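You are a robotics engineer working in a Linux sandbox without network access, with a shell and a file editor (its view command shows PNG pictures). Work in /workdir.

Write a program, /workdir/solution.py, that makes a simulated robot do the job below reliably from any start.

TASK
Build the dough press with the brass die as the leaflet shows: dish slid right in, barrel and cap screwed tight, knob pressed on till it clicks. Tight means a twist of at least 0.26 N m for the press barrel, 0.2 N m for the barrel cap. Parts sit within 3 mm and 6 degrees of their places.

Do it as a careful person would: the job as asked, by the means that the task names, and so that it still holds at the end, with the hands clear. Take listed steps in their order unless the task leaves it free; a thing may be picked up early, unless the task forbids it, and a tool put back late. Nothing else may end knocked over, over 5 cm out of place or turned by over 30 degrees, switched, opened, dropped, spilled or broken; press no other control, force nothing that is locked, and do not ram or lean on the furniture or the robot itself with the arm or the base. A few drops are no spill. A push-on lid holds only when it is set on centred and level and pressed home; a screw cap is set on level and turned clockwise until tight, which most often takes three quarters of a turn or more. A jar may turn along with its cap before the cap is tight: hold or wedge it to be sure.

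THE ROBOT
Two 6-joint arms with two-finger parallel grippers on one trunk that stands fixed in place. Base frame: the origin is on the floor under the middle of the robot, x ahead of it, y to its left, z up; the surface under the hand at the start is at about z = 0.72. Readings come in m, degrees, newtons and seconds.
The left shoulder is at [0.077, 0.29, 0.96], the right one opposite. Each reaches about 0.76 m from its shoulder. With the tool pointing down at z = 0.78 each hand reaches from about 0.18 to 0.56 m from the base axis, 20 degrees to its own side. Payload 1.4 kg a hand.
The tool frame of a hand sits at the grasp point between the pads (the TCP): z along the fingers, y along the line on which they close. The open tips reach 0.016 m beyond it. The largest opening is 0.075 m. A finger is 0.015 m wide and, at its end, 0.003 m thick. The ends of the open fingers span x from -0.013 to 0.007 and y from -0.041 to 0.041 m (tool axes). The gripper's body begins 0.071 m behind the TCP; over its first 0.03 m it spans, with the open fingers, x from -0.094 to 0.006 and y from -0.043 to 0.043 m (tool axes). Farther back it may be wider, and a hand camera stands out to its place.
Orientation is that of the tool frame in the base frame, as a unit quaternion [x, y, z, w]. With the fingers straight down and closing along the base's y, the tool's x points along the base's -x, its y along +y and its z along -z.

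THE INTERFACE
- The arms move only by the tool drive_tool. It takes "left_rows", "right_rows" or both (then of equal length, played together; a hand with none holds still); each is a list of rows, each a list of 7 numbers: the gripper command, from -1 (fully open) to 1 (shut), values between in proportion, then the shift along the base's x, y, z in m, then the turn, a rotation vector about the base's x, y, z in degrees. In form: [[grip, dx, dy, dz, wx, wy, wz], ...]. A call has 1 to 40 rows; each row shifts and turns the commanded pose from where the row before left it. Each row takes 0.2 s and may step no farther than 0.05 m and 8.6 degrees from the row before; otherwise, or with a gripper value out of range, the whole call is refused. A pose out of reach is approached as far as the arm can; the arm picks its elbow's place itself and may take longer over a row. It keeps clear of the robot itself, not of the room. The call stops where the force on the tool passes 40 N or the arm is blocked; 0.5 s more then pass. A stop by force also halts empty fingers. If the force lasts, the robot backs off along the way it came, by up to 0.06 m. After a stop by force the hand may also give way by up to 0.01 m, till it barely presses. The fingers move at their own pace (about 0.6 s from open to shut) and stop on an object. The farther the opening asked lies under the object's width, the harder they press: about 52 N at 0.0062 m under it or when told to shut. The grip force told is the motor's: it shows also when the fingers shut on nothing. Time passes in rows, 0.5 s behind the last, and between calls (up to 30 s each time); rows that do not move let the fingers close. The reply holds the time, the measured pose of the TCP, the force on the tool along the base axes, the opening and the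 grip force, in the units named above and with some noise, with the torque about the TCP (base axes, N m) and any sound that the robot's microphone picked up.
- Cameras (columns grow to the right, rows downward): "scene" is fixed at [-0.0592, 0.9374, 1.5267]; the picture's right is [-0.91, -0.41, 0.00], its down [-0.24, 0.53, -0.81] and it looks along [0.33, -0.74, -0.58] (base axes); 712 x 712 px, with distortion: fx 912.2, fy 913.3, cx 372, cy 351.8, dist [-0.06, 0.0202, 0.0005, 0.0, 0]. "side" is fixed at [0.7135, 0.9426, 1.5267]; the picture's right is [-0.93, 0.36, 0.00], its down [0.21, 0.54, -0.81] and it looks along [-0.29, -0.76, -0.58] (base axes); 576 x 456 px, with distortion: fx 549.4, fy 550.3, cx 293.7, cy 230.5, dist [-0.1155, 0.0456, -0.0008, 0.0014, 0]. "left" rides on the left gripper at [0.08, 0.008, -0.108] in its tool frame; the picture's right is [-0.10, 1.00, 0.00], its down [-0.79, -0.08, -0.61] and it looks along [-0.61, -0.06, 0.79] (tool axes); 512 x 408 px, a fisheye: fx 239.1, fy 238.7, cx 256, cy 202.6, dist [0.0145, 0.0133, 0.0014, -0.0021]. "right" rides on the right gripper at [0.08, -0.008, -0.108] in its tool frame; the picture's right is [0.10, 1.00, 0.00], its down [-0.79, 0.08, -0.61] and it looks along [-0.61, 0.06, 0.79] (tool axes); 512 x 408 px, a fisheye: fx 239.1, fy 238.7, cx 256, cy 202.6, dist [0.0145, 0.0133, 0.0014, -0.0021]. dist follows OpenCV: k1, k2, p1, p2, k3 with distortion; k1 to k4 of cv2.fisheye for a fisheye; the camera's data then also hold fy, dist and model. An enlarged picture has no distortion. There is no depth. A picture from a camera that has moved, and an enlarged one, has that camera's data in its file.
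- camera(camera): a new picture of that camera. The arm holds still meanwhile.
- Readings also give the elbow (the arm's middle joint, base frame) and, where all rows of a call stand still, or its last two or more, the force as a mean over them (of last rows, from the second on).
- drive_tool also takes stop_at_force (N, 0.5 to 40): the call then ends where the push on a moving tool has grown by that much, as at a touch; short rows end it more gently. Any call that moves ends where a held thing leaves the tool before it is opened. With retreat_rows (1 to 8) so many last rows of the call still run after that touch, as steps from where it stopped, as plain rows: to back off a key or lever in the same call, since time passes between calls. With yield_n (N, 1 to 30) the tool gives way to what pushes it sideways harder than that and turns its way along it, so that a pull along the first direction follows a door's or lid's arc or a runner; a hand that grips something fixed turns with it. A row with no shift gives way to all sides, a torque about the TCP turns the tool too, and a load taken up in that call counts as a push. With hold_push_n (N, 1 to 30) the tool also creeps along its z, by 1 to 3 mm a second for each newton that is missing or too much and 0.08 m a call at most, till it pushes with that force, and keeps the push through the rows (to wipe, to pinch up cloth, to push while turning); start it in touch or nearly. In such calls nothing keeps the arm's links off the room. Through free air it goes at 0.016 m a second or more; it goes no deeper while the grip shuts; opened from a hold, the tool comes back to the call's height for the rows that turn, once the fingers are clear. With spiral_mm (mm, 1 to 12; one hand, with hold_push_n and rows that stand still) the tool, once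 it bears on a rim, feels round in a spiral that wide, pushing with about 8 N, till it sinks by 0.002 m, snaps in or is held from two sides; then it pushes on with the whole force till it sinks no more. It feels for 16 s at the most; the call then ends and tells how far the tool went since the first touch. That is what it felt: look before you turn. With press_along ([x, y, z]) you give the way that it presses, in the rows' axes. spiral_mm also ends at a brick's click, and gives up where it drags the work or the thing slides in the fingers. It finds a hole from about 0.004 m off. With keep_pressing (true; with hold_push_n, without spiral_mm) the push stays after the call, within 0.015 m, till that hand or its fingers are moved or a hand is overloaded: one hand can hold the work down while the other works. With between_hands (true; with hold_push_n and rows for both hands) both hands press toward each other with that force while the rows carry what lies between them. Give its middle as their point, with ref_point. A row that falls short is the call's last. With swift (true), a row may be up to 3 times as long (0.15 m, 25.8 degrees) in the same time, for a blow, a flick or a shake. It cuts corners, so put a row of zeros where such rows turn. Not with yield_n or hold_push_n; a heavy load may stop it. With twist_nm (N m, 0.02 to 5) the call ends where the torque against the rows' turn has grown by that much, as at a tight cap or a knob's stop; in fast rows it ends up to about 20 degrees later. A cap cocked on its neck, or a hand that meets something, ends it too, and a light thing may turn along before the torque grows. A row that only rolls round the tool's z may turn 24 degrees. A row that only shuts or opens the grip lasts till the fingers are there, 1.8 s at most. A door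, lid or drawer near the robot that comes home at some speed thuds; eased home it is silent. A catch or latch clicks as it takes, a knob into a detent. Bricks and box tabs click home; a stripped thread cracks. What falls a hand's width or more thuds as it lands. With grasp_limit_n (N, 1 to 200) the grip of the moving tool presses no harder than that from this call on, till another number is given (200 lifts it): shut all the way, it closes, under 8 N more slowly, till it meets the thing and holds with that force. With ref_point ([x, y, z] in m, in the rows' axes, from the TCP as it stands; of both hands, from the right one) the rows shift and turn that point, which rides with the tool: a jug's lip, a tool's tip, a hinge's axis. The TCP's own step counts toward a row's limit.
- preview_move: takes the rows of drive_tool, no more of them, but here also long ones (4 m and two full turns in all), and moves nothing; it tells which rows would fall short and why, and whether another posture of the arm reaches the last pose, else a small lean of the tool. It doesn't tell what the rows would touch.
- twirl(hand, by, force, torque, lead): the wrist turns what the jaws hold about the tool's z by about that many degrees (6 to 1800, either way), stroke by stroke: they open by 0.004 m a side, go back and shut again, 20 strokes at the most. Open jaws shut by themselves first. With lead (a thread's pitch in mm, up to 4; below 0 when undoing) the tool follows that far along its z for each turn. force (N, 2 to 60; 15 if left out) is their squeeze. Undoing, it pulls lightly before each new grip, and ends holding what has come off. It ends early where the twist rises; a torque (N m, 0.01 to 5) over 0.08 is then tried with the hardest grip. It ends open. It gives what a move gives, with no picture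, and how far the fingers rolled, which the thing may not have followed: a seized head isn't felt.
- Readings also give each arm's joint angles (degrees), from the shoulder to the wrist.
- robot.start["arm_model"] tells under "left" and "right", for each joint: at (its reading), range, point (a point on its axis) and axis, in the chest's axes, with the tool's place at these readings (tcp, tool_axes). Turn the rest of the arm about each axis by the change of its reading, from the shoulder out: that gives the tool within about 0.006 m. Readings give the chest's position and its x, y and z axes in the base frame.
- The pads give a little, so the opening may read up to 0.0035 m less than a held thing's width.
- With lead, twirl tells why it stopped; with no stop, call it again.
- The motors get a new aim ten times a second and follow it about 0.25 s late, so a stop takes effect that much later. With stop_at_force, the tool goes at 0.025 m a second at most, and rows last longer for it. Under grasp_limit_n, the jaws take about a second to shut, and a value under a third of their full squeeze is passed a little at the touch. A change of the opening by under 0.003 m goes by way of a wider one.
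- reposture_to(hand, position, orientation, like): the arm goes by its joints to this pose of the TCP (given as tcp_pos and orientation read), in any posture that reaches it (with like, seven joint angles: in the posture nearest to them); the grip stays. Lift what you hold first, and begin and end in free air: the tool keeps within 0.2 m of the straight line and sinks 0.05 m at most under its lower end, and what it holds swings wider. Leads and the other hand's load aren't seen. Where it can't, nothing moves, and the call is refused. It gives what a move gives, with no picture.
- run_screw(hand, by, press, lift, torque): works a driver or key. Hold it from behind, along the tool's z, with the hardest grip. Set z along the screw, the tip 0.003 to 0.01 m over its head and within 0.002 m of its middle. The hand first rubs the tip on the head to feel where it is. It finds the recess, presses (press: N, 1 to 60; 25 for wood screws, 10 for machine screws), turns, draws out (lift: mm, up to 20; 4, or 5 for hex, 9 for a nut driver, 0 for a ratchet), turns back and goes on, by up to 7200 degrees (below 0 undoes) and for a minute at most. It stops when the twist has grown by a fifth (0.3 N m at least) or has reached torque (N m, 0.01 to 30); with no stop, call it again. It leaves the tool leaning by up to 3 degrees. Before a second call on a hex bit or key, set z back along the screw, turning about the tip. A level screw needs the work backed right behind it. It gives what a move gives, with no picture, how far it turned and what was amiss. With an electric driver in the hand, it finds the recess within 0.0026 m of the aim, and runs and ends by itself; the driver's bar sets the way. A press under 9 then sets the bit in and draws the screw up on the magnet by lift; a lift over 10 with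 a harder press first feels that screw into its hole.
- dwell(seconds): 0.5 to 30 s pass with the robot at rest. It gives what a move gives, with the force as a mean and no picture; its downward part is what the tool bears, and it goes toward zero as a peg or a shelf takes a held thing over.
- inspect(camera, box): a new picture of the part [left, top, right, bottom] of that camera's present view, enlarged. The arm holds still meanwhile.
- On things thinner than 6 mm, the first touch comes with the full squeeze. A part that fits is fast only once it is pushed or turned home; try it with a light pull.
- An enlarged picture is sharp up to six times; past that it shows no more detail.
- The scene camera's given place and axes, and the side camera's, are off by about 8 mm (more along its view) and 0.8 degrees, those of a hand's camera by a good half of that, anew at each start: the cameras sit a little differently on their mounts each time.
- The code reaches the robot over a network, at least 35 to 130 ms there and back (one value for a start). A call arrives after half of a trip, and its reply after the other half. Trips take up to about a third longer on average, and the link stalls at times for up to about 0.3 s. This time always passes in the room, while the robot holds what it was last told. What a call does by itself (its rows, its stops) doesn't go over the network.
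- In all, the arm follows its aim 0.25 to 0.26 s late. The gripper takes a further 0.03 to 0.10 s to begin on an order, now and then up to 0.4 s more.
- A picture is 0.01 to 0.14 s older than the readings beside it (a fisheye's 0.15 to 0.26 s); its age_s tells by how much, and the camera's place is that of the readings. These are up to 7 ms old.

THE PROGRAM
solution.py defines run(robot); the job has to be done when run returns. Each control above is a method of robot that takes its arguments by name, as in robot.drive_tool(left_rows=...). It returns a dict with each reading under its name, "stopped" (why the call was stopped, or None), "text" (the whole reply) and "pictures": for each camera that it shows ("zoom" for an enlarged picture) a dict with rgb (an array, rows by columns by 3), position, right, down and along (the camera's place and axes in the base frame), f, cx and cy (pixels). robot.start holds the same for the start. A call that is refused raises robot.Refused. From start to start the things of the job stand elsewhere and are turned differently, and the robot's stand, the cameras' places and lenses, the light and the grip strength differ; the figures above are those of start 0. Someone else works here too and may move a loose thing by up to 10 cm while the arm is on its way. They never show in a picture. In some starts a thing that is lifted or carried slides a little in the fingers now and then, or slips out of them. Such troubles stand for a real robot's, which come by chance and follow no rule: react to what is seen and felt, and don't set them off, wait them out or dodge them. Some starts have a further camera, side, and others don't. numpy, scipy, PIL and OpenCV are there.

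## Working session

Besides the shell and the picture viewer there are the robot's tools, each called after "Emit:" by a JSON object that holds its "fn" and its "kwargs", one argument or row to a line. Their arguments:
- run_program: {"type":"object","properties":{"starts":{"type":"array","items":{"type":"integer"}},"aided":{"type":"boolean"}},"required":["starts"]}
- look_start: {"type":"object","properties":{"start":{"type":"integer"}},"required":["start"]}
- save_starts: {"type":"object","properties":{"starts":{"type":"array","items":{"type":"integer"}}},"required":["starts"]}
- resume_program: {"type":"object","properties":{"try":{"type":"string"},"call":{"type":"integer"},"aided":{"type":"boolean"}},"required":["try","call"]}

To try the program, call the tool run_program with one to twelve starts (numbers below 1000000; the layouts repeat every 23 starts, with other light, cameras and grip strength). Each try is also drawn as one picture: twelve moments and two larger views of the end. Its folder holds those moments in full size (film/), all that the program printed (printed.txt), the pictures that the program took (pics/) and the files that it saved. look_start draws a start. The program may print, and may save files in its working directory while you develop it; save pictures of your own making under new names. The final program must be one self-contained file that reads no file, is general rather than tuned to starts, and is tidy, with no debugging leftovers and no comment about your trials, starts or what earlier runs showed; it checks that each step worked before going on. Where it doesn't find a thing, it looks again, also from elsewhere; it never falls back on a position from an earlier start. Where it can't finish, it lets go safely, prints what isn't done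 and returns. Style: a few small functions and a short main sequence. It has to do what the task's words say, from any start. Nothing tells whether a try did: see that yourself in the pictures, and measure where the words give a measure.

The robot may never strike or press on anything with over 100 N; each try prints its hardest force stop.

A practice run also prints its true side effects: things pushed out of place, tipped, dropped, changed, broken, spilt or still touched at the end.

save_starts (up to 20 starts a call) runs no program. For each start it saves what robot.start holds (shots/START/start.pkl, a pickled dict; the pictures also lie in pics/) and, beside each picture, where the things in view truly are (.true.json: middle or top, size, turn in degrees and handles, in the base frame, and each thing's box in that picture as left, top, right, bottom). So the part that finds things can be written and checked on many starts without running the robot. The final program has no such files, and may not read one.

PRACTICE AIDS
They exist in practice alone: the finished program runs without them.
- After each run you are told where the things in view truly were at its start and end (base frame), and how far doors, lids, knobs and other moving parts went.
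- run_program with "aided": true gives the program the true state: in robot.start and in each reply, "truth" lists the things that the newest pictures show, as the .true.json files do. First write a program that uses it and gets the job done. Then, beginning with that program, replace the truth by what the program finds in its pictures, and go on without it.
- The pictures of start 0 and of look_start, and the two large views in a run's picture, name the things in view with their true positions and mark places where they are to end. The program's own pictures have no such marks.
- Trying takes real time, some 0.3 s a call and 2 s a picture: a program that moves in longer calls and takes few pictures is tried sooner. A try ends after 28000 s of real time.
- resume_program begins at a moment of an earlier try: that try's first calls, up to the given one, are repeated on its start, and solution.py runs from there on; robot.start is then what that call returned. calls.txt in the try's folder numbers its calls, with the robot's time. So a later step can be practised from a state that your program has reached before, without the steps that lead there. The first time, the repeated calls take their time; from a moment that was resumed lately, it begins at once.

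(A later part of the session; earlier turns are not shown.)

```bash
cd /workdir && cat src/1_geometry.py src/2_parts.py src/3_vision.py
```

```text
"""Builds the dough press: dish, brass die, gasket, barrel, plunger, cap and knob, in that order.

The arms' readings are a few degrees off, so each arm is first calibrated by looking at the stand
and at its own fingertips. Every part is then measured in the hand camera before it is gripped, while
it is held over its place, and after it has been let go. Poses are 4 x 4 matrices in metres; shapes
are written in millimetres, with z counted from a thing's underside.
"""
from contextlib import suppress
from dataclasses import dataclass
from itertools import islice, product

import cv2
import numpy as np
from numpy.lib.stride_tricks import sliding_window_view
from numpy.linalg import inv, norm
from scipy.ndimage import gaussian_filter1d
from scipy.optimize import least_squares
from scipy.spatial.transform import Rotation

MM = 0.001
TABLE = 0.72
UP = np.array([0.0, 0.0, 1.0])


class Trouble(Exception):
    """A step did not work."""


# ---------------------------------------------------------------- geometry

def turn(vector):
    return Rotation.from_rotvec(vector).as_matrix()


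def spin(degrees):
    return turn(UP * np.radians(degrees))


def frame(position=(0, 0, 0), rotation=np.eye(3)):
    pose = np.eye(4)
    pose[:3, :3], pose[:3, 3] = rotation, position
    return pose


def apply(pose, points):
    return points @ pose[:3, :3].T + pose[:3, 3]


def shifted(pose, shift):
    return frame(pose[:3, 3] + shift, pose[:3, :3])


def nudged(pose, step):
    """The pose shifted by step[:3] and turned about its own origin by step[3:]."""
    return frame(pose[:3, 3] + step[:3], turn(step[3:]) @ pose[:3, :3])


def offset(pose, base):
    """The step that nudges base to pose."""
    return np.r_[pose[:3, 3] - base[:3, 3], Rotation.from_matrix(pose[:3, :3] @ base[:3, :3].T).as_rotvec()]


def swung(pose, point, rotation):
    return frame(point - rotation @ point, rotation) @ pose


def heading(vector):
    return np.degrees(np.arctan2(vector[1], vector[0]))


def unit(vector):
    return vector / norm(vector)


def across(vector, way):
    return vector - way * (vector @ way)


def beyond(vector, length):
    """The part of a vector that exceeds the length."""
    return vector * max(1 - length / max(norm(vector), 1e-9), 0)


def ramp(value, low, high):
    return np.clip((value - low) / (high - low), 0, 1)


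def tool(yaw, lean):
    """Fingers pointing down, leaned forward towards the heading yaw, closing on a level line."""
    return spin(yaw) @ turn([0, -np.radians(lean), 0]) @ np.diag([-1.0, 1.0, -1.0])


def drawn_back(pose, length):
    """The tool pose moved back, half way between along the fingers and straight up."""
    return shifted(pose, unit(UP - pose[:3, 2]) * length)


def along(path, pace, turning=6):
    """Poses along the path, at most pace metres and turning degrees apart."""
    poses = path[:1]
    for start, goal in zip(path, path[1:]):
        step = offset(goal, start)
        count = int(np.ceil(max(norm(step[:3]) / pace, np.degrees(norm(step[3:])) / turning) - 1e-6))
        poses += [nudged(start, step * (k + 1) / count) for k in range(count)]
    return poses


def lathe(*profile, size=(0, 0), y=0, count=72):
    """Points on level circles (radius, z); size stretches them into rounded rectangles."""
    angles = (np.arange(count) + 0.5) * 2 * np.pi / count
    ring = np.c_[np.cos(angles), np.sin(angles), np.zeros(count)]
    return np.vstack([ring * r + np.sign(ring) * [*size, 0] + [0, y, z] for r, z in profile]) * MM


def solid(radius, bottom, top, size=(0, 0), x=0, y=0):
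    """An upright cylinder, or with size an upright box with rounded corners."""
    return np.array([x, y, (bottom + top) / 2, *size, (top - bottom) / 2, radius]) * MM


def surface(part):
    """Points on a solid's side."""
    x, y, z, *size, half, radius = part / MM
    rings = [lathe((radius, z + k * half), size=size, y=y, count=16) + [x * MM, 0, 0] for k in (-1, 0, 1)]
    return np.vstack([ring + k * (np.roll(ring, 1, 0) - ring) for ring in rings for k in (0, 0.33, 0.67)])


def as_balls(pose, points):
    return np.pad(apply(pose, points), ((0, 0), (0, 1)))


def distance(points, pose, solids):
    """How far each point lies outside the solids, which stand at pose."""
    solids = np.array(solids)
    out = abs(apply(inv(pose), points)[..., None, :] - solids[:, :3]) - solids[:, 3:6]
    side, end = norm(out[..., :2].clip(0), axis=-1) - solids[:, 6], out[..., 2]
    return (np.hypot(side.clip(0), end.clip(0)) + np.maximum(side, end).clip(None, 0)).min(-1)


# ---------------------------------------------------------------- the things

@dataclass
class Thing:
    solids: list            # its bulk
    edges: list             # (points, colour): outlines that show more of the colour inside than outside
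    patches: list = ()      # (points, colour): what it shows from afar
    yaws: range = range(1)  # the turns in which it looks different
    width: float = 0        # between the pads
    tip: float = 0          # height of the fingertips when it is gripped
    squeeze: float = 50
    rim: float = 0          # height over the table at which it meets the press,
    rest: float = 0         # at which it lies loose on it,
    seat: float = 0         # and at which it ends
    play: float = 2.5       # how far over its rest it may be let go

    @property
    def top(self):
        return max(part[2] + part[5] for part in self.solids) / MM


def patch(colour, *profile):
    return lathe(*profile, count=16), colour


PLATE, PAN = (46, 66), (24.4, 49.6)
THINGS = {
    'stand': Thing(
        [solid(14, 0, 12, PLATE, y=-5), solid(3, 12, 20, (0, 52), 41.5, -16), solid(3, 12, 20, (0, 52), -41.5, -16),
         solid(3, 12, 73, (18.5, 8), y=56), solid(3, 62, 73, (18.5, 25), y=25), solid(33.8, 62, 74.5), solid(25, 75, 84)],
        [(lathe((11.5, 0), (14, 2.5), (14, 9.5), (13.3, 11.3), (11.5, 12), size=PLATE, y=-5), 'red'),
         (lathe((3, 10), (3, 72.3), size=(18.5, 8.1), y=56.3), 'red'),
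         (lathe((33.1, 62.1), (34.1, 63.1), (34.1, 73.4)), 'red'),
         (lathe((25.15, 75.8), (25.15, 83.9), (24.2, 85)), '-red'), (lathe((24.2, 85)), 'any')],
        [patch('red', (50, 12)), patch('red', (30, 75)), patch('-red', (22, 84)), patch('-red', (112, 12))],
        range(0, 360, 15)),
    'dish': Thing(
        [solid(13, 5, 17.5, PAN), solid(8, 2, 17.5, PAN)],
        [(lathe((9.5, 1.5), (12, 2.7), (12.9, 4.4), (13, 16.5), (11.8, 18), size=PAN), 'any'),
         (lathe((11.5, 18), size=PAN), 'any')],
        [patch('grey', (12, 17), (32, 17)), patch('wood', (72, 14)), patch('wood', (80, 14))],
        range(0, 180, 15), width=2.5, tip=10.5, rim=20, rest=12, seat=12, play=4),
    'die': Thing(
        [solid(20, 0, 11)],
        [(lathe((20.05, 1), (20.05, 11), (19.07, 12)), 'brass'), (lathe((19.07, 12)), 'any'), (lathe((11, 12)), 'any')],
        [patch('brass', (15, 12)), patch('-brass', (27, 8)), patch('wood', (33, 4))],
        width=40, tip=5, squeeze=25, rim=85, rest=82, seat=82, play=2),
    'gasket': Thing(
        [solid(25, 0, 4)], [(lathe((25, 0), (25, 4)), 'blue'), (lathe((21.65, 4)), 'any')],
        [patch('blue', (23, 3)), patch('-blue', (13, 3)), patch('-blue', (32, 3))],
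        width=50, tip=-0.5, squeeze=20, rim=94, rest=85, seat=85, play=5.5),
    'barrel': Thing(
        [solid(29, 0, 15), solid(23.6, 0, 107.5)],
        [(lathe((29, 15)), 'light'), (lathe((23.65, 19)), '-light'), (lathe((29, 0.3), (29, 15)), 'any'),
         (lathe((23.65, 19), (23.65, 107), (23, 108)), 'any'), (lathe((21.7, 108)), '-light'), (lathe((23, 108)), 'any')],
        [patch('grey', (26, 17)), patch('grey', (10, 108), (21, 108)), patch('wood', (35, 0)), patch('wood', (44, 0))],
        width=47.3, tip=45, rim=94, rest=82, seat=76),
    'plunger': Thing(
        [solid(19.8, 0, 13), solid(6, 0, 125), solid(4, 0, 135)],
        [(lathe((19.3, 0), (19.95, 0.5), (19.95, 12.2), (18.65, 14.2)), 'grey'), (lathe((18.65, 14.2)), 'any'),
         (lathe((6, 14), (6, 125)), 'any'), (lathe((4, 125), (4, 134), (3, 135)), 'any')],
        [patch('grey', (15, 12)), patch('-dark', (15, 12)), patch('wood', (28, 6)), patch('wood', (36, 6))],
        width=12, tip=98, rim=184, rest=94, seat=94, play=5),
    'cap': Thing(
        [solid(27.5, 0, 15)],
        [(lathe((27.62, 0), (27.62, 15), (26, 16.2), (22, 16.95)), 'red'), (lathe((27.62, 15.15)), 'any'),
         (lathe((6.74, 16.95)), 'any')],
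        [patch('red', (13, 17), (23, 15)), patch('wood', (36, 8))],
        width=55, tip=3, rim=229, rest=180, seat=173.5),
    'knob': Thing(
        [solid(20, 0, 17)],
        [(lathe((19.7, 17.4)), 'grey'), (lathe((20, 2), (20.9, 8.5), (19.7, 17.4), (12, 22.5), (1, 24)), 'dark')],
        [patch('dark', (8, 22), (16, 16)), patch('wood', (30, 12)), patch('wood', (38, 10))],
        width=42, tip=2.5, rim=229, rest=219, seat=219, play=4),
    'noodle die': Thing(
        [solid(20, 0, 11)], [(lathe((20, 1), (20, 11), (19, 12)), 'dark'), (lathe((19, 12)), 'grey')],
        [patch('dark', (7, 12), (16, 12)), patch('wood', (28, 8)), patch('wood', (36, 6))]),
    'rest': Thing([solid(1, 0, 12, (16, 30))], []),
}
PARTS = ('dish', 'die', 'gasket', 'barrel', 'plunger', 'cap', 'knob')
SCREWED = ('barrel', 'cap')
RAILED = -17.5 * MM     # where the dish's middle ends, along the stand
ROBOT = [solid(1, 0, 890, (300, 455), x=-155), solid(55, 890, 1200, x=60, y=300), solid(55, 890, 1200, x=60, y=-300)]
PAD = np.array([6.3, 0, 16]) * MM   # the pads' lowest corner in the tool frame


def fingertips(opening):
    tip = np.array([[-4.65, 0, 16], [6.3, 0, 16], [6.3, 2.35, 17.2], [6.3, 3.05, 16.5],
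                    [-22.9, 0, -6], [6.35, 0, -6], [6.35, 7, -6]]) * MM
    return Thing([], [((tip + [0, opening / 2, 0]) * [1, side, 1], 'dark') for side in (-1, 1)])


def hand_balls(opening):
    """The gripper and its camera as balls (x, y, z, radius) in the tool frame."""
    balls = [(x, side * (opening / MM / 2 + radius), z, radius)
             for z, back, radius in ((14.5, -5, 1.5), (10, -9, 2), (4, -14, 2.7), (-6, -23, 3.5), (-18, -33, 6),
                                     (-32, -43, 8), (-47, -56, 10), (-64, -94, 12))
             for x in np.linspace(back + radius, 6.3 - radius, 4) for side in (-1, 1)]
    balls += [(x, y, -88, 18) for x in (-76, -44, -12) for y in (-28, 0, 28)]
    balls += [(-43, 0, z, 38) for z in (-125, -165, -205)]
    balls += [(87, 0, -117, 26), (52, 0, -130, 12), (20, 0, -140, 12)]
    return np.array(balls) * MM


def hand_hulls(opening):
    """The corners of each finger and of the gripper's body, which hide things from the camera."""
    finger = np.array([(x, y, z) for z, back, thick in ((17.5, -5, 3), (-6, -23, 7), (-64, -94, 30))
                       for x in (back, 6.5) for y in (0, thick)]) * MM + [0, opening / 2, 0]
    return finger, finger * [1, -1, 1], np.array(list(product((-94, 8), (-62, 62), (-66, -100)))) * MM


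def skin(name):
    return np.vstack([surface(part) for part in THINGS[name].solids])


def seat(name):
    """Where a part ends, in the stand's frame."""
    return np.array([0, RAILED * (name == 'dish'), THINGS[name].seat * MM])


# ---------------------------------------------------------------- seeing

SCATTER = np.random.default_rng(0).normal(size=(360, 6))


def doubt(level, upward, degrees, yaw=None):
    """How far a guessed pose may be off, from millimetres and degrees: each column is one likely step."""
    return np.diag([level * MM, level * MM, upward * MM, *np.radians([degrees, degrees, yaw or degrees])])


def wood_colour(rgb):
    pixels = rgb.reshape(-1, 3).astype(np.float32)
    warm, yellow = -np.diff(np.log(pixels + 4)).T
    return np.median(pixels[(warm > 0.05) & (warm < 0.45) & (yellow > 0.28) & (yellow < 0.9) & (pixels[:, 0] > 70)], 0)


def sample(image, pixels):
    return cv2.remap(image, pixels.astype(np.float32), None, cv2.INTER_LINEAR,
                     borderMode=cv2.BORDER_CONSTANT, borderValue=(np.nan,) * 3)


def project(lens, rays):
    """Pixels of points given in the camera's frame."""
    if lens.get('model') == 'fisheye':
        radius = np.hypot(rays[..., 0], rays[..., 1]) + 1e-9
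        angle = np.arctan2(radius, rays[..., 2])
        gain = angle * np.polyval([*lens['dist'][::-1], 1], angle ** 2) / radius
    else:
        gain = 1 / np.maximum(rays[..., 2], 1e-3)
    return rays[..., :2] * gain[..., None] * [lens['f'], lens.get('fy', lens['f'])] + [lens['cx'], lens['cy']]


def camera_pose(picture):
    axes = np.c_[picture['right'], picture['down'], picture['along']]
    return frame(picture['position'], Rotation.from_matrix(axes).as_matrix())


class View:
    """A picture, its camera's pose, and maps of the parts' colours judged against the table's wood."""

    def __init__(self, picture, pose, wood):
        self.lens, self.pose = picture, pose
        self.rgb = picture['rgb'].astype(np.float32)
        self.clear = np.ones(self.rgb.shape[:2], np.float32)
        self.screens = []   # (pose, solids) that may stand in front of what is fitted
        self.edges = {}
        smooth = np.log(cv2.GaussianBlur(self.rgb, (0, 0), 0.7) + 4)
        red, green, blue = np.moveaxis(smooth - np.log(wood + 4), -1, 0)
        warm, yellow, light = red - green, green - blue, smooth.max(2) - np.log(wood[0])
        self.maps = {
            'red': ramp(warm, 0.2, 0.45) * ramp(yellow, 0.35, 0.1),
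            'grey': ramp(yellow, -0.12, -0.35) * ramp(warm, 0.1, -0.08),
            'blue': ramp(warm + yellow, -1.0, -1.4),
            'brass': ramp(yellow - warm, 0.12, 0.4),
            'dark': ramp(light, -0.55, -1.0),
            'wood': ramp(abs(warm), 0.25, 0.12) * ramp(abs(yellow), 0.3, 0.15) * ramp(light, -1.2, -0.7),
            'light': blue,
            'any': np.zeros_like(light),
        }

    def colour(self, name):
        return 1 - self.maps[name[1:]] if name[0] == '-' else self.maps[name]

    def project(self, points):
        return project(self.lens, (points - self.pose[:3, 3]) @ self.pose[:3, :3])

    def cover(self, points):
        """Leaves out what lies behind the hull of these points."""
        hull = cv2.convexHull(self.project(points).clip(-3000, 3000).astype(np.int32))
        cv2.fillConvexPoly(self.clear, hull, 0)

    def shows(self, groups, colour):
        """How much of the colour each group of points shows; hidden points count little."""
        image = np.pad(np.where(self.clear > 0, self.colour(colour), 0.25), 1, constant_values=0.25)
        pixels = (self.project(groups) + 1.5).astype(int).clip(0, np.array(image.shape[::-1]) - 1)
        return image[pixels[..., 1], pixels[..., 0]].mean(-1)

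    def outline(self, points, pose, solids, spacing=4):
        """What is visible of the points' outline: spots on it, their pixels, and the outward normals."""
        pixels = self.project(apply(pose, points))
        hull = cv2.convexHull(pixels.astype(np.float32), returnPoints=False)[:, 0]
        hull = np.r_[hull, hull[0]]
        sides = np.diff(pixels[hull], axis=0)
        lengths = norm(sides, axis=1)
        run = np.r_[0, np.cumsum(lengths)]
        marks = np.arange(0, run[-1], max(spacing, run[-1] / 300))
        side = np.searchsorted(run, marks, side='right') - 1
        share = ((marks - run[side]) / lengths[side])[:, None]
        spots = points[hull[side]] * (1 - share) + points[hull[side + 1]] * share
        pixels, normals = self.project(apply(pose, spots)), sides[side, ::-1] * [1, -1] / lengths[side, None]
        seen = sample(self.clear, pixels[None])[0] > 0.5
        steps = np.linspace(0.1, 0.8, 24)[:, None, None] ** 2
        for screen in [(pose, solids), *self.screens] if solids else ():
            rays = apply(pose, spots[seen]) * (1 - steps) + self.pose[:3, 3] * steps
            seen[seen] = distance(rays, *screen).min(0) > -0.4 * MM
        return spots[seen], pixels[seen], normals[seen]

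    def find_edges(self, colour, pixels, normals, reach):
        """The best edge of the colour within reach along each normal, and how distinct it is."""
        steps = np.arange(-reach - 4, reach + 4.1, 0.5)
        line = pixels[:, None] + steps[:, None] * normals[:, None]
        slope = np.nan_to_num(norm(gaussian_filter1d(sample(self.rgb, line), 1.5, axis=1, order=1), axis=2))
        score = slope / (slope + 8) * (1 - 0.5 * (steps / reach) ** 2) * (abs(steps) <= reach)
        fall = -gaussian_filter1d(sample(self.colour(colour), line), 3, axis=1, order=1, truncate=2.6)
        score *= np.nan_to_num(7.5 * fall).clip(0.5, 1)
        rows, best = np.arange(len(score)), score.argmax(1).clip(4, len(steps) - 5)
        strength = score[rows, best]
        best += slope[rows[:, None], best[:, None] + np.arange(-3, 4)].argmax(1) - 3
        before, peak, after = (slope[rows, best + k] for k in (-1, 0, 1))
        fine = np.clip((before - after) / np.minimum(before - 2 * peak + after, -1e-9), -2, 2) / 4
        return pixels + (steps[best] + fine)[:, None] * normals, strength

    def outlines(self, thing, pose, spacing=4):
        outlines = [(colour, *self.outline(points, pose, thing.solids, spacing)) for points, colour in thing.edges]
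        return [outline for outline in outlines if len(outline[1])]

    def edge_maps(self, cell):
        """For eight directions, how much each cell of the picture stands out as an edge."""
        if cell not in self.edges:
            down, right = np.gradient(cv2.GaussianBlur(self.rgb, (0, 0), 0.9), axis=(0, 1))
            maps = []
            for angle in np.arange(8, dtype=np.float32) * np.pi / 8:
                cos, sin = np.cos(angle), np.sin(angle)
                slope = (norm(right * cos + down * sin, axis=2) - 1.5 * norm(down * cos - right * sin, axis=2)).clip(0)
                edge = cv2.dilate(slope / (slope + 4), np.ones((cell | 1,) * 2))[::cell, ::cell]
                maps.append(np.pad(cv2.GaussianBlur(edge, (0, 0), 0.6) - cv2.GaussianBlur(edge, (0, 0), 3), 40))
            self.edges[cell] = np.array(maps)
        return self.edges[cell]

    def hunches(self, thing, guess, doubt, count):
        """Trial poses round the guess, each shifted across the picture to where it meets most edges."""
        outlines = self.outlines(thing, guess, 8)
        if not outlines:
            return
        spots, normals = (np.vstack([outline[k] for outline in outlines]) for k in (1, 3))
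        directions = np.round(np.arctan2(normals[:, 1], normals[:, 0]) * 8 / np.pi).astype(int) % 8
        scale = self.lens['f'] / max((apply(guess, spots.mean(0)) - self.pose[:3, 3]) @ self.pose[:3, 2], 0.05)
        cell = int(np.clip(norm(doubt[:3], axis=1).max() * scale / 6, 2, 5))
        windows = sliding_window_view(self.edge_maps(cell), (41, 41), axis=(1, 2))
        shifts = np.array(list(product(range(-20, 21), repeat=2))) @ self.pose[:3, 1::-1].T * cell / scale
        strains = shifts @ inv(doubt)[:, :3].T
        for trial in SCATTER[:count]:
            pose = nudged(guess, doubt @ trial)
            x, y = (self.project(apply(pose, spots)) / cell + 20.5).astype(int).T
            scores = windows[directions, y.clip(0, windows.shape[1] - 1), x.clip(0, windows.shape[2] - 1)].mean(0).ravel()
            scores -= 0.001 * ((trial + strains) ** 2).sum(1)
            yield scores.max(), shifted(pose, shifts[scores.argmax()]), guess

    def refine(self, thing, pose, guess, doubt):
        """Draws the outlines on to the nearest edges; returns a score, the pose and the share of them on an edge."""
        prior = inv(doubt @ doubt.T)
        for band in (7, 5, 3, 3):
            found = [(spots, normals, *self.find_edges(colour, pixels, normals, band))
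                     for colour, spots, pixels, normals in self.outlines(thing, pose)]
            if not found:
                return -1, guess, 0
            spots, normals, marks, strength = map(np.concatenate, zip(*found))
            trust, scale = np.where(strength > 0.06, np.minimum(strength / 0.25, 1), 0), max(band / 8, 0.4)

            def misses(trial):
                return ((self.project(apply(trial, spots)) - marks) * normals).sum(1)

            for slack in (3, 1, 1, 1):
                miss = misses(pose)
                slopes = np.array([misses(nudged(pose, 1e-5 * axis)) - miss for axis in np.eye(6)]) / 1e-5
                weighted = slopes * trust / (1 + (miss / scale / slack) ** 2) / (4 * scale) ** 2
                pose = nudged(pose, -np.linalg.solve(weighted @ slopes.T + prior,
                                                     weighted @ miss + prior @ offset(pose, guess)))
        share = np.sum((abs(misses(pose)) < 1) * ramp(trust, 0, 0.45)) / max(len(spots), 60)
        return share - 0.004 * offset(pose, guess) @ prior @ offset(pose, guess), pose, share

    def fit(self, thing, doubt, *guesses):
        """The pose near one of the guesses that suits the picture best, and the share of its outlines that is seen."""
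        count = max(len(SCATTER) // len(guesses), 50)
        hunches = [hunch for guess in guesses for hunch in self.hunches(thing, guess, doubt, count)]
        best = sorted(hunches, key=lambda hunch: -hunch[0])[:6]
        starts = [(guesses[0], guesses[0])] + [(pose, guess) for _, pose, guess in best]
        return max((self.refine(thing, *start, doubt) for start in starts), key=lambda fit: fit[0])[1:]
```

```bash
cd /workdir && cat src/4_arm.py src/5_bench.py
```

```text
# ---------------------------------------------------------------- the arms

OPEN = 0.075
STILL = np.zeros(6)
STEP = 4    # millimetres at a time, when feeling the way
# An arm's errors: six joint offsets, the camera's shift and turn on its mount, the shoulder's sag.
USUAL_ERRORS = np.r_[np.zeros(12), 0.045]
ERROR_SPREAD = np.r_[0.02, [0.04] * 5, 0.003, 0.003, 0.006, [0.007] * 3, 0.04]


class Arm:
    """One arm. Its poses are true ones; the readings' errors are dealt with in here."""

    def __init__(self, robot, side):
        self.robot, self.side, self.state = robot, side, robot.start
        self.base = np.array([0.06, 0.3 if side == 'left' else -0.3, 0.96])
        self.errors, self.calibrated = USUAL_ERRORS, False
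        self.lens = robot.start['pictures'][side]
        self.mount = inv(self.read()) @ camera_pose(self.lens)
        self.wood = wood_colour(self.lens['rgb'])
        self.opening = OPEN
        self.load, self.hold = None, None   # the held thing's name, and its pose in the tool frame
        self.strain = np.zeros(3)           # what the hand has fallen short of its commands by
        self.heard = ''                     # the sounds since it last gripped
        self.way_out = []                   # the poses that would take it back out of the press

    def sense(self, name):
        return np.array(self.state[f'{self.side}_{name}'])

    def read(self):
        return frame(self.sense('tcp_pos'), Rotation.from_quat(self.sense('orientation')).as_matrix())

    def posture(self, read):
        """The joints' places and axes for a tool reading, and the slack (in m) to the arm's limits."""
        x, y, z, point = read[:3].T
        wrist = point - 0.1666 * z - 0.0435 * x
        out = unit((wrist - self.base) * [1, 1, 0])
        level = np.array([-out[1], out[0], 0])
        link = unit(z - (z @ level) * level)
        hinge = np.cross(level, link)
        shoulder, forearm_end = self.base + 0.02 * out, wrist - 0.074 * link
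        span = forearm_end - shoulder
        stretch = norm(span)
        bend = np.arccos(np.clip((stretch ** 2 + 0.264 ** 2 - 0.2522 ** 2) / (0.528 * stretch), -1, 1))
        rise = np.arctan2(span @ out, span[2]) - bend
        elbow = shoulder + 0.264 * (np.sin(rise) * out + np.cos(rise) * UP)
        forearm = np.arctan2((forearm_end - elbow) @ out, (forearm_end - elbow)[2])
        pitch = np.degrees(np.pi - np.arctan2(link @ out, -link[2]) - forearm) - 13.8
        roll = np.degrees(np.arctan2(y @ hinge, x @ hinge))
        slack = min(0.512 - stretch, stretch - 0.14, 2 * MM * min(86 - abs(pitch), 114 - abs(roll)))
        return [self.base, shoulder, elbow, forearm_end, wrist, wrist], [UP, level, level, level, hinge, z], slack

    def actual(self, read, errors):
        points, axes, _ = self.posture(read)
        angles = errors[:6].copy()
        angles[1] += errors[12] * (norm((points[4] - self.base)[:2]) - 0.4)
        for point, axis, angle in reversed(list(zip(points, axes, angles))):
            read = swung(read, point, turn(axis * angle))
        return read

    def reading(self, pose, rounds=4):
        """What the arm reads when the tool truly is at the pose."""
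        read = pose
        for _ in range(rounds):
            read = nudged(read, offset(pose, self.actual(read, self.errors)))
        return read

    def pose(self):
        return self.actual(self.read(), self.errors)

    def held(self):
        return self.pose() @ self.hold

    def slack(self, pose):
        return self.posture(self.reading(pose, 1))[2]

    def eye(self, errors):
        return self.mount @ frame(errors[6:9], turn(errors[9:12]))

    def bearing(self, pose):
        return heading(pose[:3, 3] - self.base)

    def yaw(self, pose):
        """The heading in which the hand faces, within half a turn of its bearing from the shoulder."""
        return self.bearing(pose) + heading(spin(-self.bearing(pose)) @ -pose[:3, 0])

    def balls(self):
        """The hand and what it holds, also where that would hang had it slid down."""
        if not self.load:
            return hand_balls(self.opening)
        thing, points = THINGS[self.load], skin(self.load)
        slid = points[points[:, 2] < 3 * MM] - UP * (thing.top - thing.tip) * MM
        return np.vstack([hand_balls(self.opening), as_balls(self.hold, np.vstack([points, slid]))])

    def sliding(self, scale):
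        """The doubt about the held part's pose: it may slide and swing between the pads, but hardly across them."""
        axes, lever = self.pose()[:3, :3].T, self.held()[:3, 3] - self.pose()[:3, 3]
        shifts = axes * np.c_[[4 * scale, 0.7, 4 * scale]] * MM
        turns = axes * np.radians(np.c_[[1, 4 * scale, 1]])
        return np.block([[shifts, 0 * shifts], [np.cross(turns, lever), turns]]).T

    def drive(self, steps, **options):
        """Plays steps (shift, turn) of the readings; tells why it stopped, if it did."""
        grip = 1 if self.load else 1 - 2 * self.opening / OPEN
        rows = [[float(value) for value in (grip, *step[:3], *np.degrees(step[3:]))] for step in steps]
        for first in range(0, len(rows), 40):
            self.state = self.robot.drive_tool(**{f'{self.side}_rows': rows[first:first + 40]}, **options)
            self.heard += self.state['text'].partition('heard')[2]
            if self.state['stopped']:
                break
        return self.state['stopped']

    def follow(self, poses, **options):
        """Plays the steps from each of the poses to the next."""
        aims = [self.reading(pose) for pose in poses]
        stopped = self.drive([offset(aim, last) for last, aim in zip(aims, aims[1:])] + [STILL] * 2, **options)
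        self.strain = (self.strain + poses[-1][:3, 3] - self.pose()[:3, 3]) * (not stopped)
        return stopped

    def move(self, *path, pace=0.008):
        return self.follow(along([self.pose(), *path], pace))

    def shift(self, shift):
        return self.move(shifted(self.pose(), shift))

    def settle(self, goal, within=0.7, tries=7):
        """Takes up what the soft joints fall short by, without forcing; with a load, it is the load's place that counts."""
        hold, loose = self.hold if self.load else frame(), self.strain
        for _ in range(tries):
            miss = offset(goal @ hold, self.pose() @ hold)
            miss[3:] *= np.degrees(norm(miss[3:])) > 1.2
            if norm(miss[:3]) < within * MM and not miss[3:].any():
                return
            step = 0.7 * miss
            step[:3] -= beyond(self.strain - loose + step[:3], 0.016)
            self.move(nudged(self.pose() @ hold, step) @ inv(hold))
        if norm(self.strain - loose) > 0.012:
            self.shift(-beyond(self.strain - loose, 0.005))

    def feel(self, end, way=-UP, firmness=3):
        """Takes the held part along a line in short steps, till so many of them get it no farther or it snaps home.
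        Then eases off, and tells how many millimetres the part is short of the line's end."""
        short, loose = [], self.strain
        while len(short) <= firmness or short[-1 - firmness] - short[-1] > firmness / 2 and short[-1] > -10:
            aside = 0.7 * beyond(across(end - self.held()[:3, 3], way), 0.2 * MM)
            aside -= beyond(across(self.strain - loose, way) + aside, 0.01)
            if self.shift(STEP * MM * way + aside):
                raise Trouble(f'the {self.side} hand has met something')
            short.append((end - self.held()[:3, 3]) @ way / MM)
            if 'snap' in self.heard:
                break
        steps = short[-1 - firmness:]
        pushed = max(STEP * (len(steps) - 1) - steps[0] + steps[-1], 0) * MM
        self.shift(-way * pushed - beyond(across(self.strain - loose, way), 0.004))
        self.check_grip()
        return short[-1]

    def spread(self, opening):
        self.opening, self.load = min(opening, OPEN), None
        self.drive([STILL] * 2)

    def grip(self, name, hold):
        self.load, self.hold, self.way_out, self.heard = name, hold, [], ''
        self.drive([STILL] * 3, grasp_limit_n=THINGS[name].squeeze)
        self.opening = float(self.sense('finger_gap'))
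        self.check_grip()

    def check_grip(self):
        name, gap = self.load, self.sense('finger_gap') / MM
        if not max(THINGS[name].width - 4, 0.4) < gap < THINGS[name].width + 1.5:
            self.let_go()
            raise Trouble(f'the {name} is not between the fingers')

    def let_go(self):
        """Opens the fingers and draws them back till they are over the part."""
        thing = THINGS[self.load]
        self.spread(max(self.sense('finger_gap'), thing.width * MM) + 0.014)
        self.move(drawn_back(self.pose(), max(thing.top - thing.tip + 30, 50) * MM))

    def look(self, points=None, margin=0.015, fingers=False):
        """The whole picture, or an enlarged one of the given points; the hand itself is left out."""
        pose = self.pose() @ self.eye(self.errors)
        if points is None:
            picture = self.robot.camera(camera=self.side)['pictures'][self.side]
        else:
            rays = apply(inv(pose), points)
            pixels, size = project(self.lens, rays), np.array(self.lens['rgb'].shape[1::-1])
            half = np.ptp(pixels, axis=0).max() / 2 + margin * self.lens['f'] / norm(rays, axis=1).min()
            half = np.clip(half, 42, size[1] / 2)
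            middle = np.clip((pixels.min(0) + pixels.max(0)) / 2, half, size - half)
            box = [int(value) for value in (*(middle - half), *(middle + half))]
            picture = self.robot.inspect(camera=self.side, box=box)['pictures']['zoom']
        view = View(picture, pose, self.wood)
        for hull in () if fingers else hand_hulls(float(self.sense('finger_gap'))):
            view.cover(apply(self.pose(), hull))
        return view

# ---------------------------------------------------------------- the bench: where things are, and ways round them

OVERHEAD = TABLE + 0.13     # a height that clears loose things whose places are not known


class Bench:
    def __init__(self, robot):
        self.arms = [Arm(robot, 'left'), Arm(robot, 'right')]
        self.places = {}        # name: last known pose, of all that is not yet part of the press
        self.unsure = set()     # things that may no longer be there
        self.built = []
        self.floor = OVERHEAD   # the hands stay above this

    def knows(self, name):
        return name in self.places and name not in self.unsure

    def note(self, name, pose):
        self.places[name] = frame(pose[:3, 3], spin(heading(pose[:3, 0])))
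        self.unsure.discard(name)

    def lose(self, name):
        self.unsure.add(name)
        return Trouble(f'the {name} is not where it was')

    def stand(self):
        return self.places['stand']

    def on_axis(self, height):
        """The upright pose on the press's axis, so many millimetres over the table."""
        return self.stand() @ frame(UP * height * MM)

    def axis(self):
        return self.stand()[:3, 3]

    def home(self, name):
        return self.stand() @ frame(seat(name))

    def at_press(self, pose):
        return norm(pose[:2, 3] - self.axis()[:2]) < 0.06

    def press(self, height=0):
        """The press as built so far, as one thing about a point of its axis; only fast parts lend outlines."""
        shifts = {name: seat(name) - UP * height * MM for name in ('stand', *self.built)}
        return Thing([part + np.r_[shift, 0, 0, 0, 0] for name, shift in shifts.items() for part in THINGS[name].solids],
                     [(points + shift, colour) for name, shift in shifts.items() if name in ('stand', *SCREWED)
                      for points, colour in THINGS[name].edges])

    def measure(self, view, name, doubts, *guesses):
        """Fits the press, or a part that the press may hide in places."""
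        view.screens = [] if name == 'stand' else [(self.stand(), self.press().solids)]
        return view.fit(self.press() if name == 'stand' else THINGS[name], doubts, *guesses)

    def gaps(self, poses, balls, skip=()):
        """For each tool pose (rows) the balls' gap to the table, the shelf, the robot and each thing (columns)."""
        points = np.array([apply(pose, balls[:, :3]) for pose in poses])
        edge = self.stand()[0, 3] + 0.14 if 'stand' in self.places else 0.47
        shelf = np.maximum(edge - points[..., 0], TABLE + 0.27 - points[..., 2])
        things = {**self.places, **{name: self.home(name) for name in self.built}}
        gaps = [points[..., 2] - self.floor + 0.012, shelf, distance(points, np.eye(4), ROBOT)]
        gaps += [distance(points, pose, THINGS[name].solids) for name, pose in things.items() if name not in skip]
        return (np.array(gaps) - balls[:, 3]).min(2).T

    def risk(self, arm, poses, balls, skip=()):
        """A cost that grows as the balls come near things, or the arm near its limits."""
        slack = min(arm.slack(pose) for pose in poses)
        if slack < 0:
            return 100 - 100 * slack
        gaps = self.gaps(poses, balls, skip).min(0)
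        return np.sum(((0.012 - gaps).clip(0) / 0.008) ** 3) + (max(0.04 - slack, 0) / 0.017) ** 2

    def way(self, arm, goal):
        """A short path to the goal that keeps clear of everything; near its ends it may come as close as they do."""
        start, balls = arm.pose(), arm.balls()
        ends = self.gaps([start, goal], balls, [arm.load])

        def cost(path):
            poses = along([start, *path], 0.02, 10)
            spots, gaps = np.array([pose[:3, 3] for pose in poses]), self.gaps(poses, balls, [arm.load])
            wanted = np.minimum(*(end_gaps + 0.2 * norm(spots - end[:3, 3], axis=1)[:, None]
                                  for end_gaps, end in zip(ends, (start, goal))))
            near, nearer = (max((wanted.clip(None, gap) - gaps).max(), 0) for gap in (0.03, 0.008))
            too_far = max(-min(arm.slack(pose) for pose in poses[::2]), 0)
            return (near / 0.012) ** 2 + (nearer / 0.003) ** 2 + (too_far / 0.01) ** 2 + len(poses) / 10

        paths = [[*crossing(arm, raised(arm, start, height, first), raised(arm, goal, height, last)), goal]
                 for height in (0, 0.1, 0.14, 0.18, 0.22, 0.26, 0.3, 0.34) for first, last in product((0, 0.07), repeat=2)
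                 if height == 0 or TABLE + height > min(start[2, 3], goal[2, 3])]
        return cheapest([(cost(path), *path) for path in paths], 'goal')

    def travel(self, arm, goal):
        stopped = arm.move(*self.way(arm, goal), pace=0.03)
        if arm.load:
            arm.check_grip()
        if stopped or norm(offset(arm.pose(), goal)[:3]) > 0.04:
            raise Trouble(f'the {arm.side} hand did not get to its goal')

    def park(self, arm):
        goal = frame([0.29, 1.3 * arm.base[1], TABLE + 0.25], tool(0, 15))
        if norm(offset(arm.pose(), goal)[:3]) > 0.04:
            self.travel(arm, goal)

    def reach(self, arm, goal, opening=OPEN):
        """Takes an empty hand to the goal, with the other one out of the way."""
        self.park(self.arms[arm is self.arms[0]])
        arm.opening = min(opening, OPEN)
        self.travel(arm, goal)

    def viewpoint(self, arm, target, swing, lean, away):
        """A safe tool pose, leaning about as asked, whose camera sees the target over the fingertips."""
        def pose(lean):
            rotation = tool(arm.bearing(target) + swing, lean)
            return frame(target[:3, 3] - rotation @ (away * unit(np.array([-0.3, 0, 1])) + arm.mount[:3, 3]), rotation)

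        return pose(min(range(-10, 61, 5), key=lambda trial: ((trial - lean) / 20) ** 2
                        + self.risk(arm, [pose(trial)], hand_balls(OPEN))))


def raised(arm, pose, height, back):
    """The pose lifted to a height over the table, and drawn towards the shoulder till it is within reach."""
    inward = unit((arm.base - pose[:3, 3]) * [1, 1, 0])
    pose = shifted(pose, UP * max(TABLE + height - pose[2, 3], 0) + inward * back)
    for _ in range(8):
        if arm.slack(pose) > 0 or norm((pose[:3, 3] - arm.base)[:2]) < 0.3:
            break
        pose = shifted(pose, inward * 0.012)
    return pose


def crossing(arm, start, goal):
    """Both poses and one half way, which makes the hand turn round by the front, as its wrist must."""
    half = spin((arm.yaw(goal) - arm.yaw(start)) / 2)
    early, late = swung(start, start[:3, 3], half), swung(goal, goal[:3, 3], half.T)
    return start, nudged(early, offset(late, early) / 2), goal


def cheapest(plans, name):
    cost, *plan = min(plans, key=lambda plan: plan[0], default=[np.inf])
    if cost > 60:
        raise Trouble(f'no hand can get at the {name}')
    return plan


# ---------------------------------------------------------------- choosing grips

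SLIDE = 0.025   # how far the dish is slid between the rails
OVER_RAILS = 0.02


def gripping(name, place, yaw, lean):
    """The tool pose that grips a part standing at the place."""
    thing, rotation = THINGS[name], tool(yaw, lean)
    behind = spin(yaw)[:, 0] * (7 if thing.tip > 20 else 3.5) * MM
    return frame(place[:3, 3] + UP * thing.tip * MM - behind - rotation @ PAD, rotation)


def hover(name):
    """The height at which a part is brought over the press: it would clear it even if it had slid down."""
    return THINGS[name].rim + THINGS[name].top - THINGS[name].tip + 15


def effort(arm, place, lean):
    return (lean / 25) ** 2 + (norm((place[:3, 3] - arm.base)[:2]) / 0.4) ** 2


def plan_round(bench, name):
    """The arm, its pose in the part's frame, and the turn between gripping and fitting a round part."""
    thing, place, plans = THINGS[name], bench.places[name], []
    both = np.vstack([hand_balls(min((thing.width + 22) * MM, OPEN)), hand_balls(thing.width * MM)[:16]])
    narrow = hand_balls((thing.width + 8) * MM)
    for arm, lean in product(bench.arms, range(20, 61, 5)):
        def pick_cost(yaw):
            pose = gripping(name, place, yaw, lean)
            return bench.risk(arm, [drawn_back(pose, back) for back in (0, 0.025, 0.05)], both, [name])

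        def fit_cost(yaw):
            poses = [gripping(name, bench.on_axis(height), yaw, lean) for height in (thing.seat, hover(name))]
            return bench.risk(arm, poses, narrow, [name])

        costs, yaws = zip(*(min((cost(arm.bearing(spot) + swing) + (swing / 70) ** 2, arm.bearing(spot) + swing)
                                for swing in range(-80, 81, 10))
                            for cost, spot in ((pick_cost, place), (fit_cost, bench.stand()))))
        grasp = inv(place) @ gripping(name, place, yaws[0], lean)
        plans.append((sum(costs) + effort(arm, place, lean), arm, grasp, yaws[1] - yaws[0]))
    return cheapest(plans, name)


def plan_dish(bench):
    """The arm, its pose in the dish's frame, and the dish's way from beside the stand to over the rails."""
    place, home, plans = bench.places['dish'], bench.home('dish'), []
    walls = [((side * 36.3, y), facing) for side in (-1, 1) for y in (-44, -30) for facing in (90, -90)]
    walls += [((x, -61.3), facing) for x in (-15, 0, 15) for facing in (0, 180)]
    entries = [(0, -0.095, OVER_RAILS), (0.088, -SLIDE, OVER_RAILS), (-0.088, -SLIDE, OVER_RAILS)]
    for arm, ((x, y), facing), lean in product(bench.arms, walls, range(5, 46, 5)):
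        grasp = gripping('dish', frame([x * MM, y * MM, 0]), facing, lean)
        slide = [home @ frame([0, -back, 0]) @ grasp for back in (0, SLIDE)]
        cost = bench.risk(arm, slide, hand_balls(0.012), ['dish']) + effort(arm, place, 2 * max(lean - 20, 0))
        if cost > 100:
            continue
        loaded = np.vstack([hand_balls(0.003), as_balls(inv(grasp), skin('dish'))])

        def entry_cost(entry):
            poses = [home @ frame(spot) @ grasp for spot in (entry, (0, -SLIDE, OVER_RAILS))]
            towards_leaflet = max(home[0, :3] @ entry, 0)
            return bench.risk(arm, poses, loaded, ['dish']) + 3 * abs(entry[0]) + 100 * towards_leaflet

        entering, entry = min((entry_cost(entry), entry) for entry in entries)
        for either_way in (place, place @ frame(rotation=spin(180))):
            poses = [drawn_back(either_way @ grasp, back) for back in (0, 0.05)]
            plans.append((cost + entering + bench.risk(arm, poses, hand_balls(0.025), ['dish']),
                          either_way, arm, grasp, entry))
    bench.places['dish'], *plan = cheapest(plans, 'dish')
    return plan


def plan_strokes(bench, name):
    """The arm, the lean, and the widest run of yaws in which the hand can go round a part on the press."""
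    plans, balls = [], hand_balls((THINGS[name].width + 16) * MM)
    for arm, lean in product(bench.arms, range(20, 61, 5)):
        yaws = arm.bearing(bench.stand()) + np.arange(50, -51, -10)
        risks = [bench.risk(arm, [gripping(name, bench.home(name), yaw, lean)], balls, [name]) for yaw in yaws]
        plans += [(max(risks[first:last + 1]) + effort(arm, bench.stand(), lean) + 25 / (last - first),
                   arm, lean, yaws[first], yaws[last]) for last in range(len(yaws)) for first in range(last - 1)]
    return cheapest(plans, name)
```

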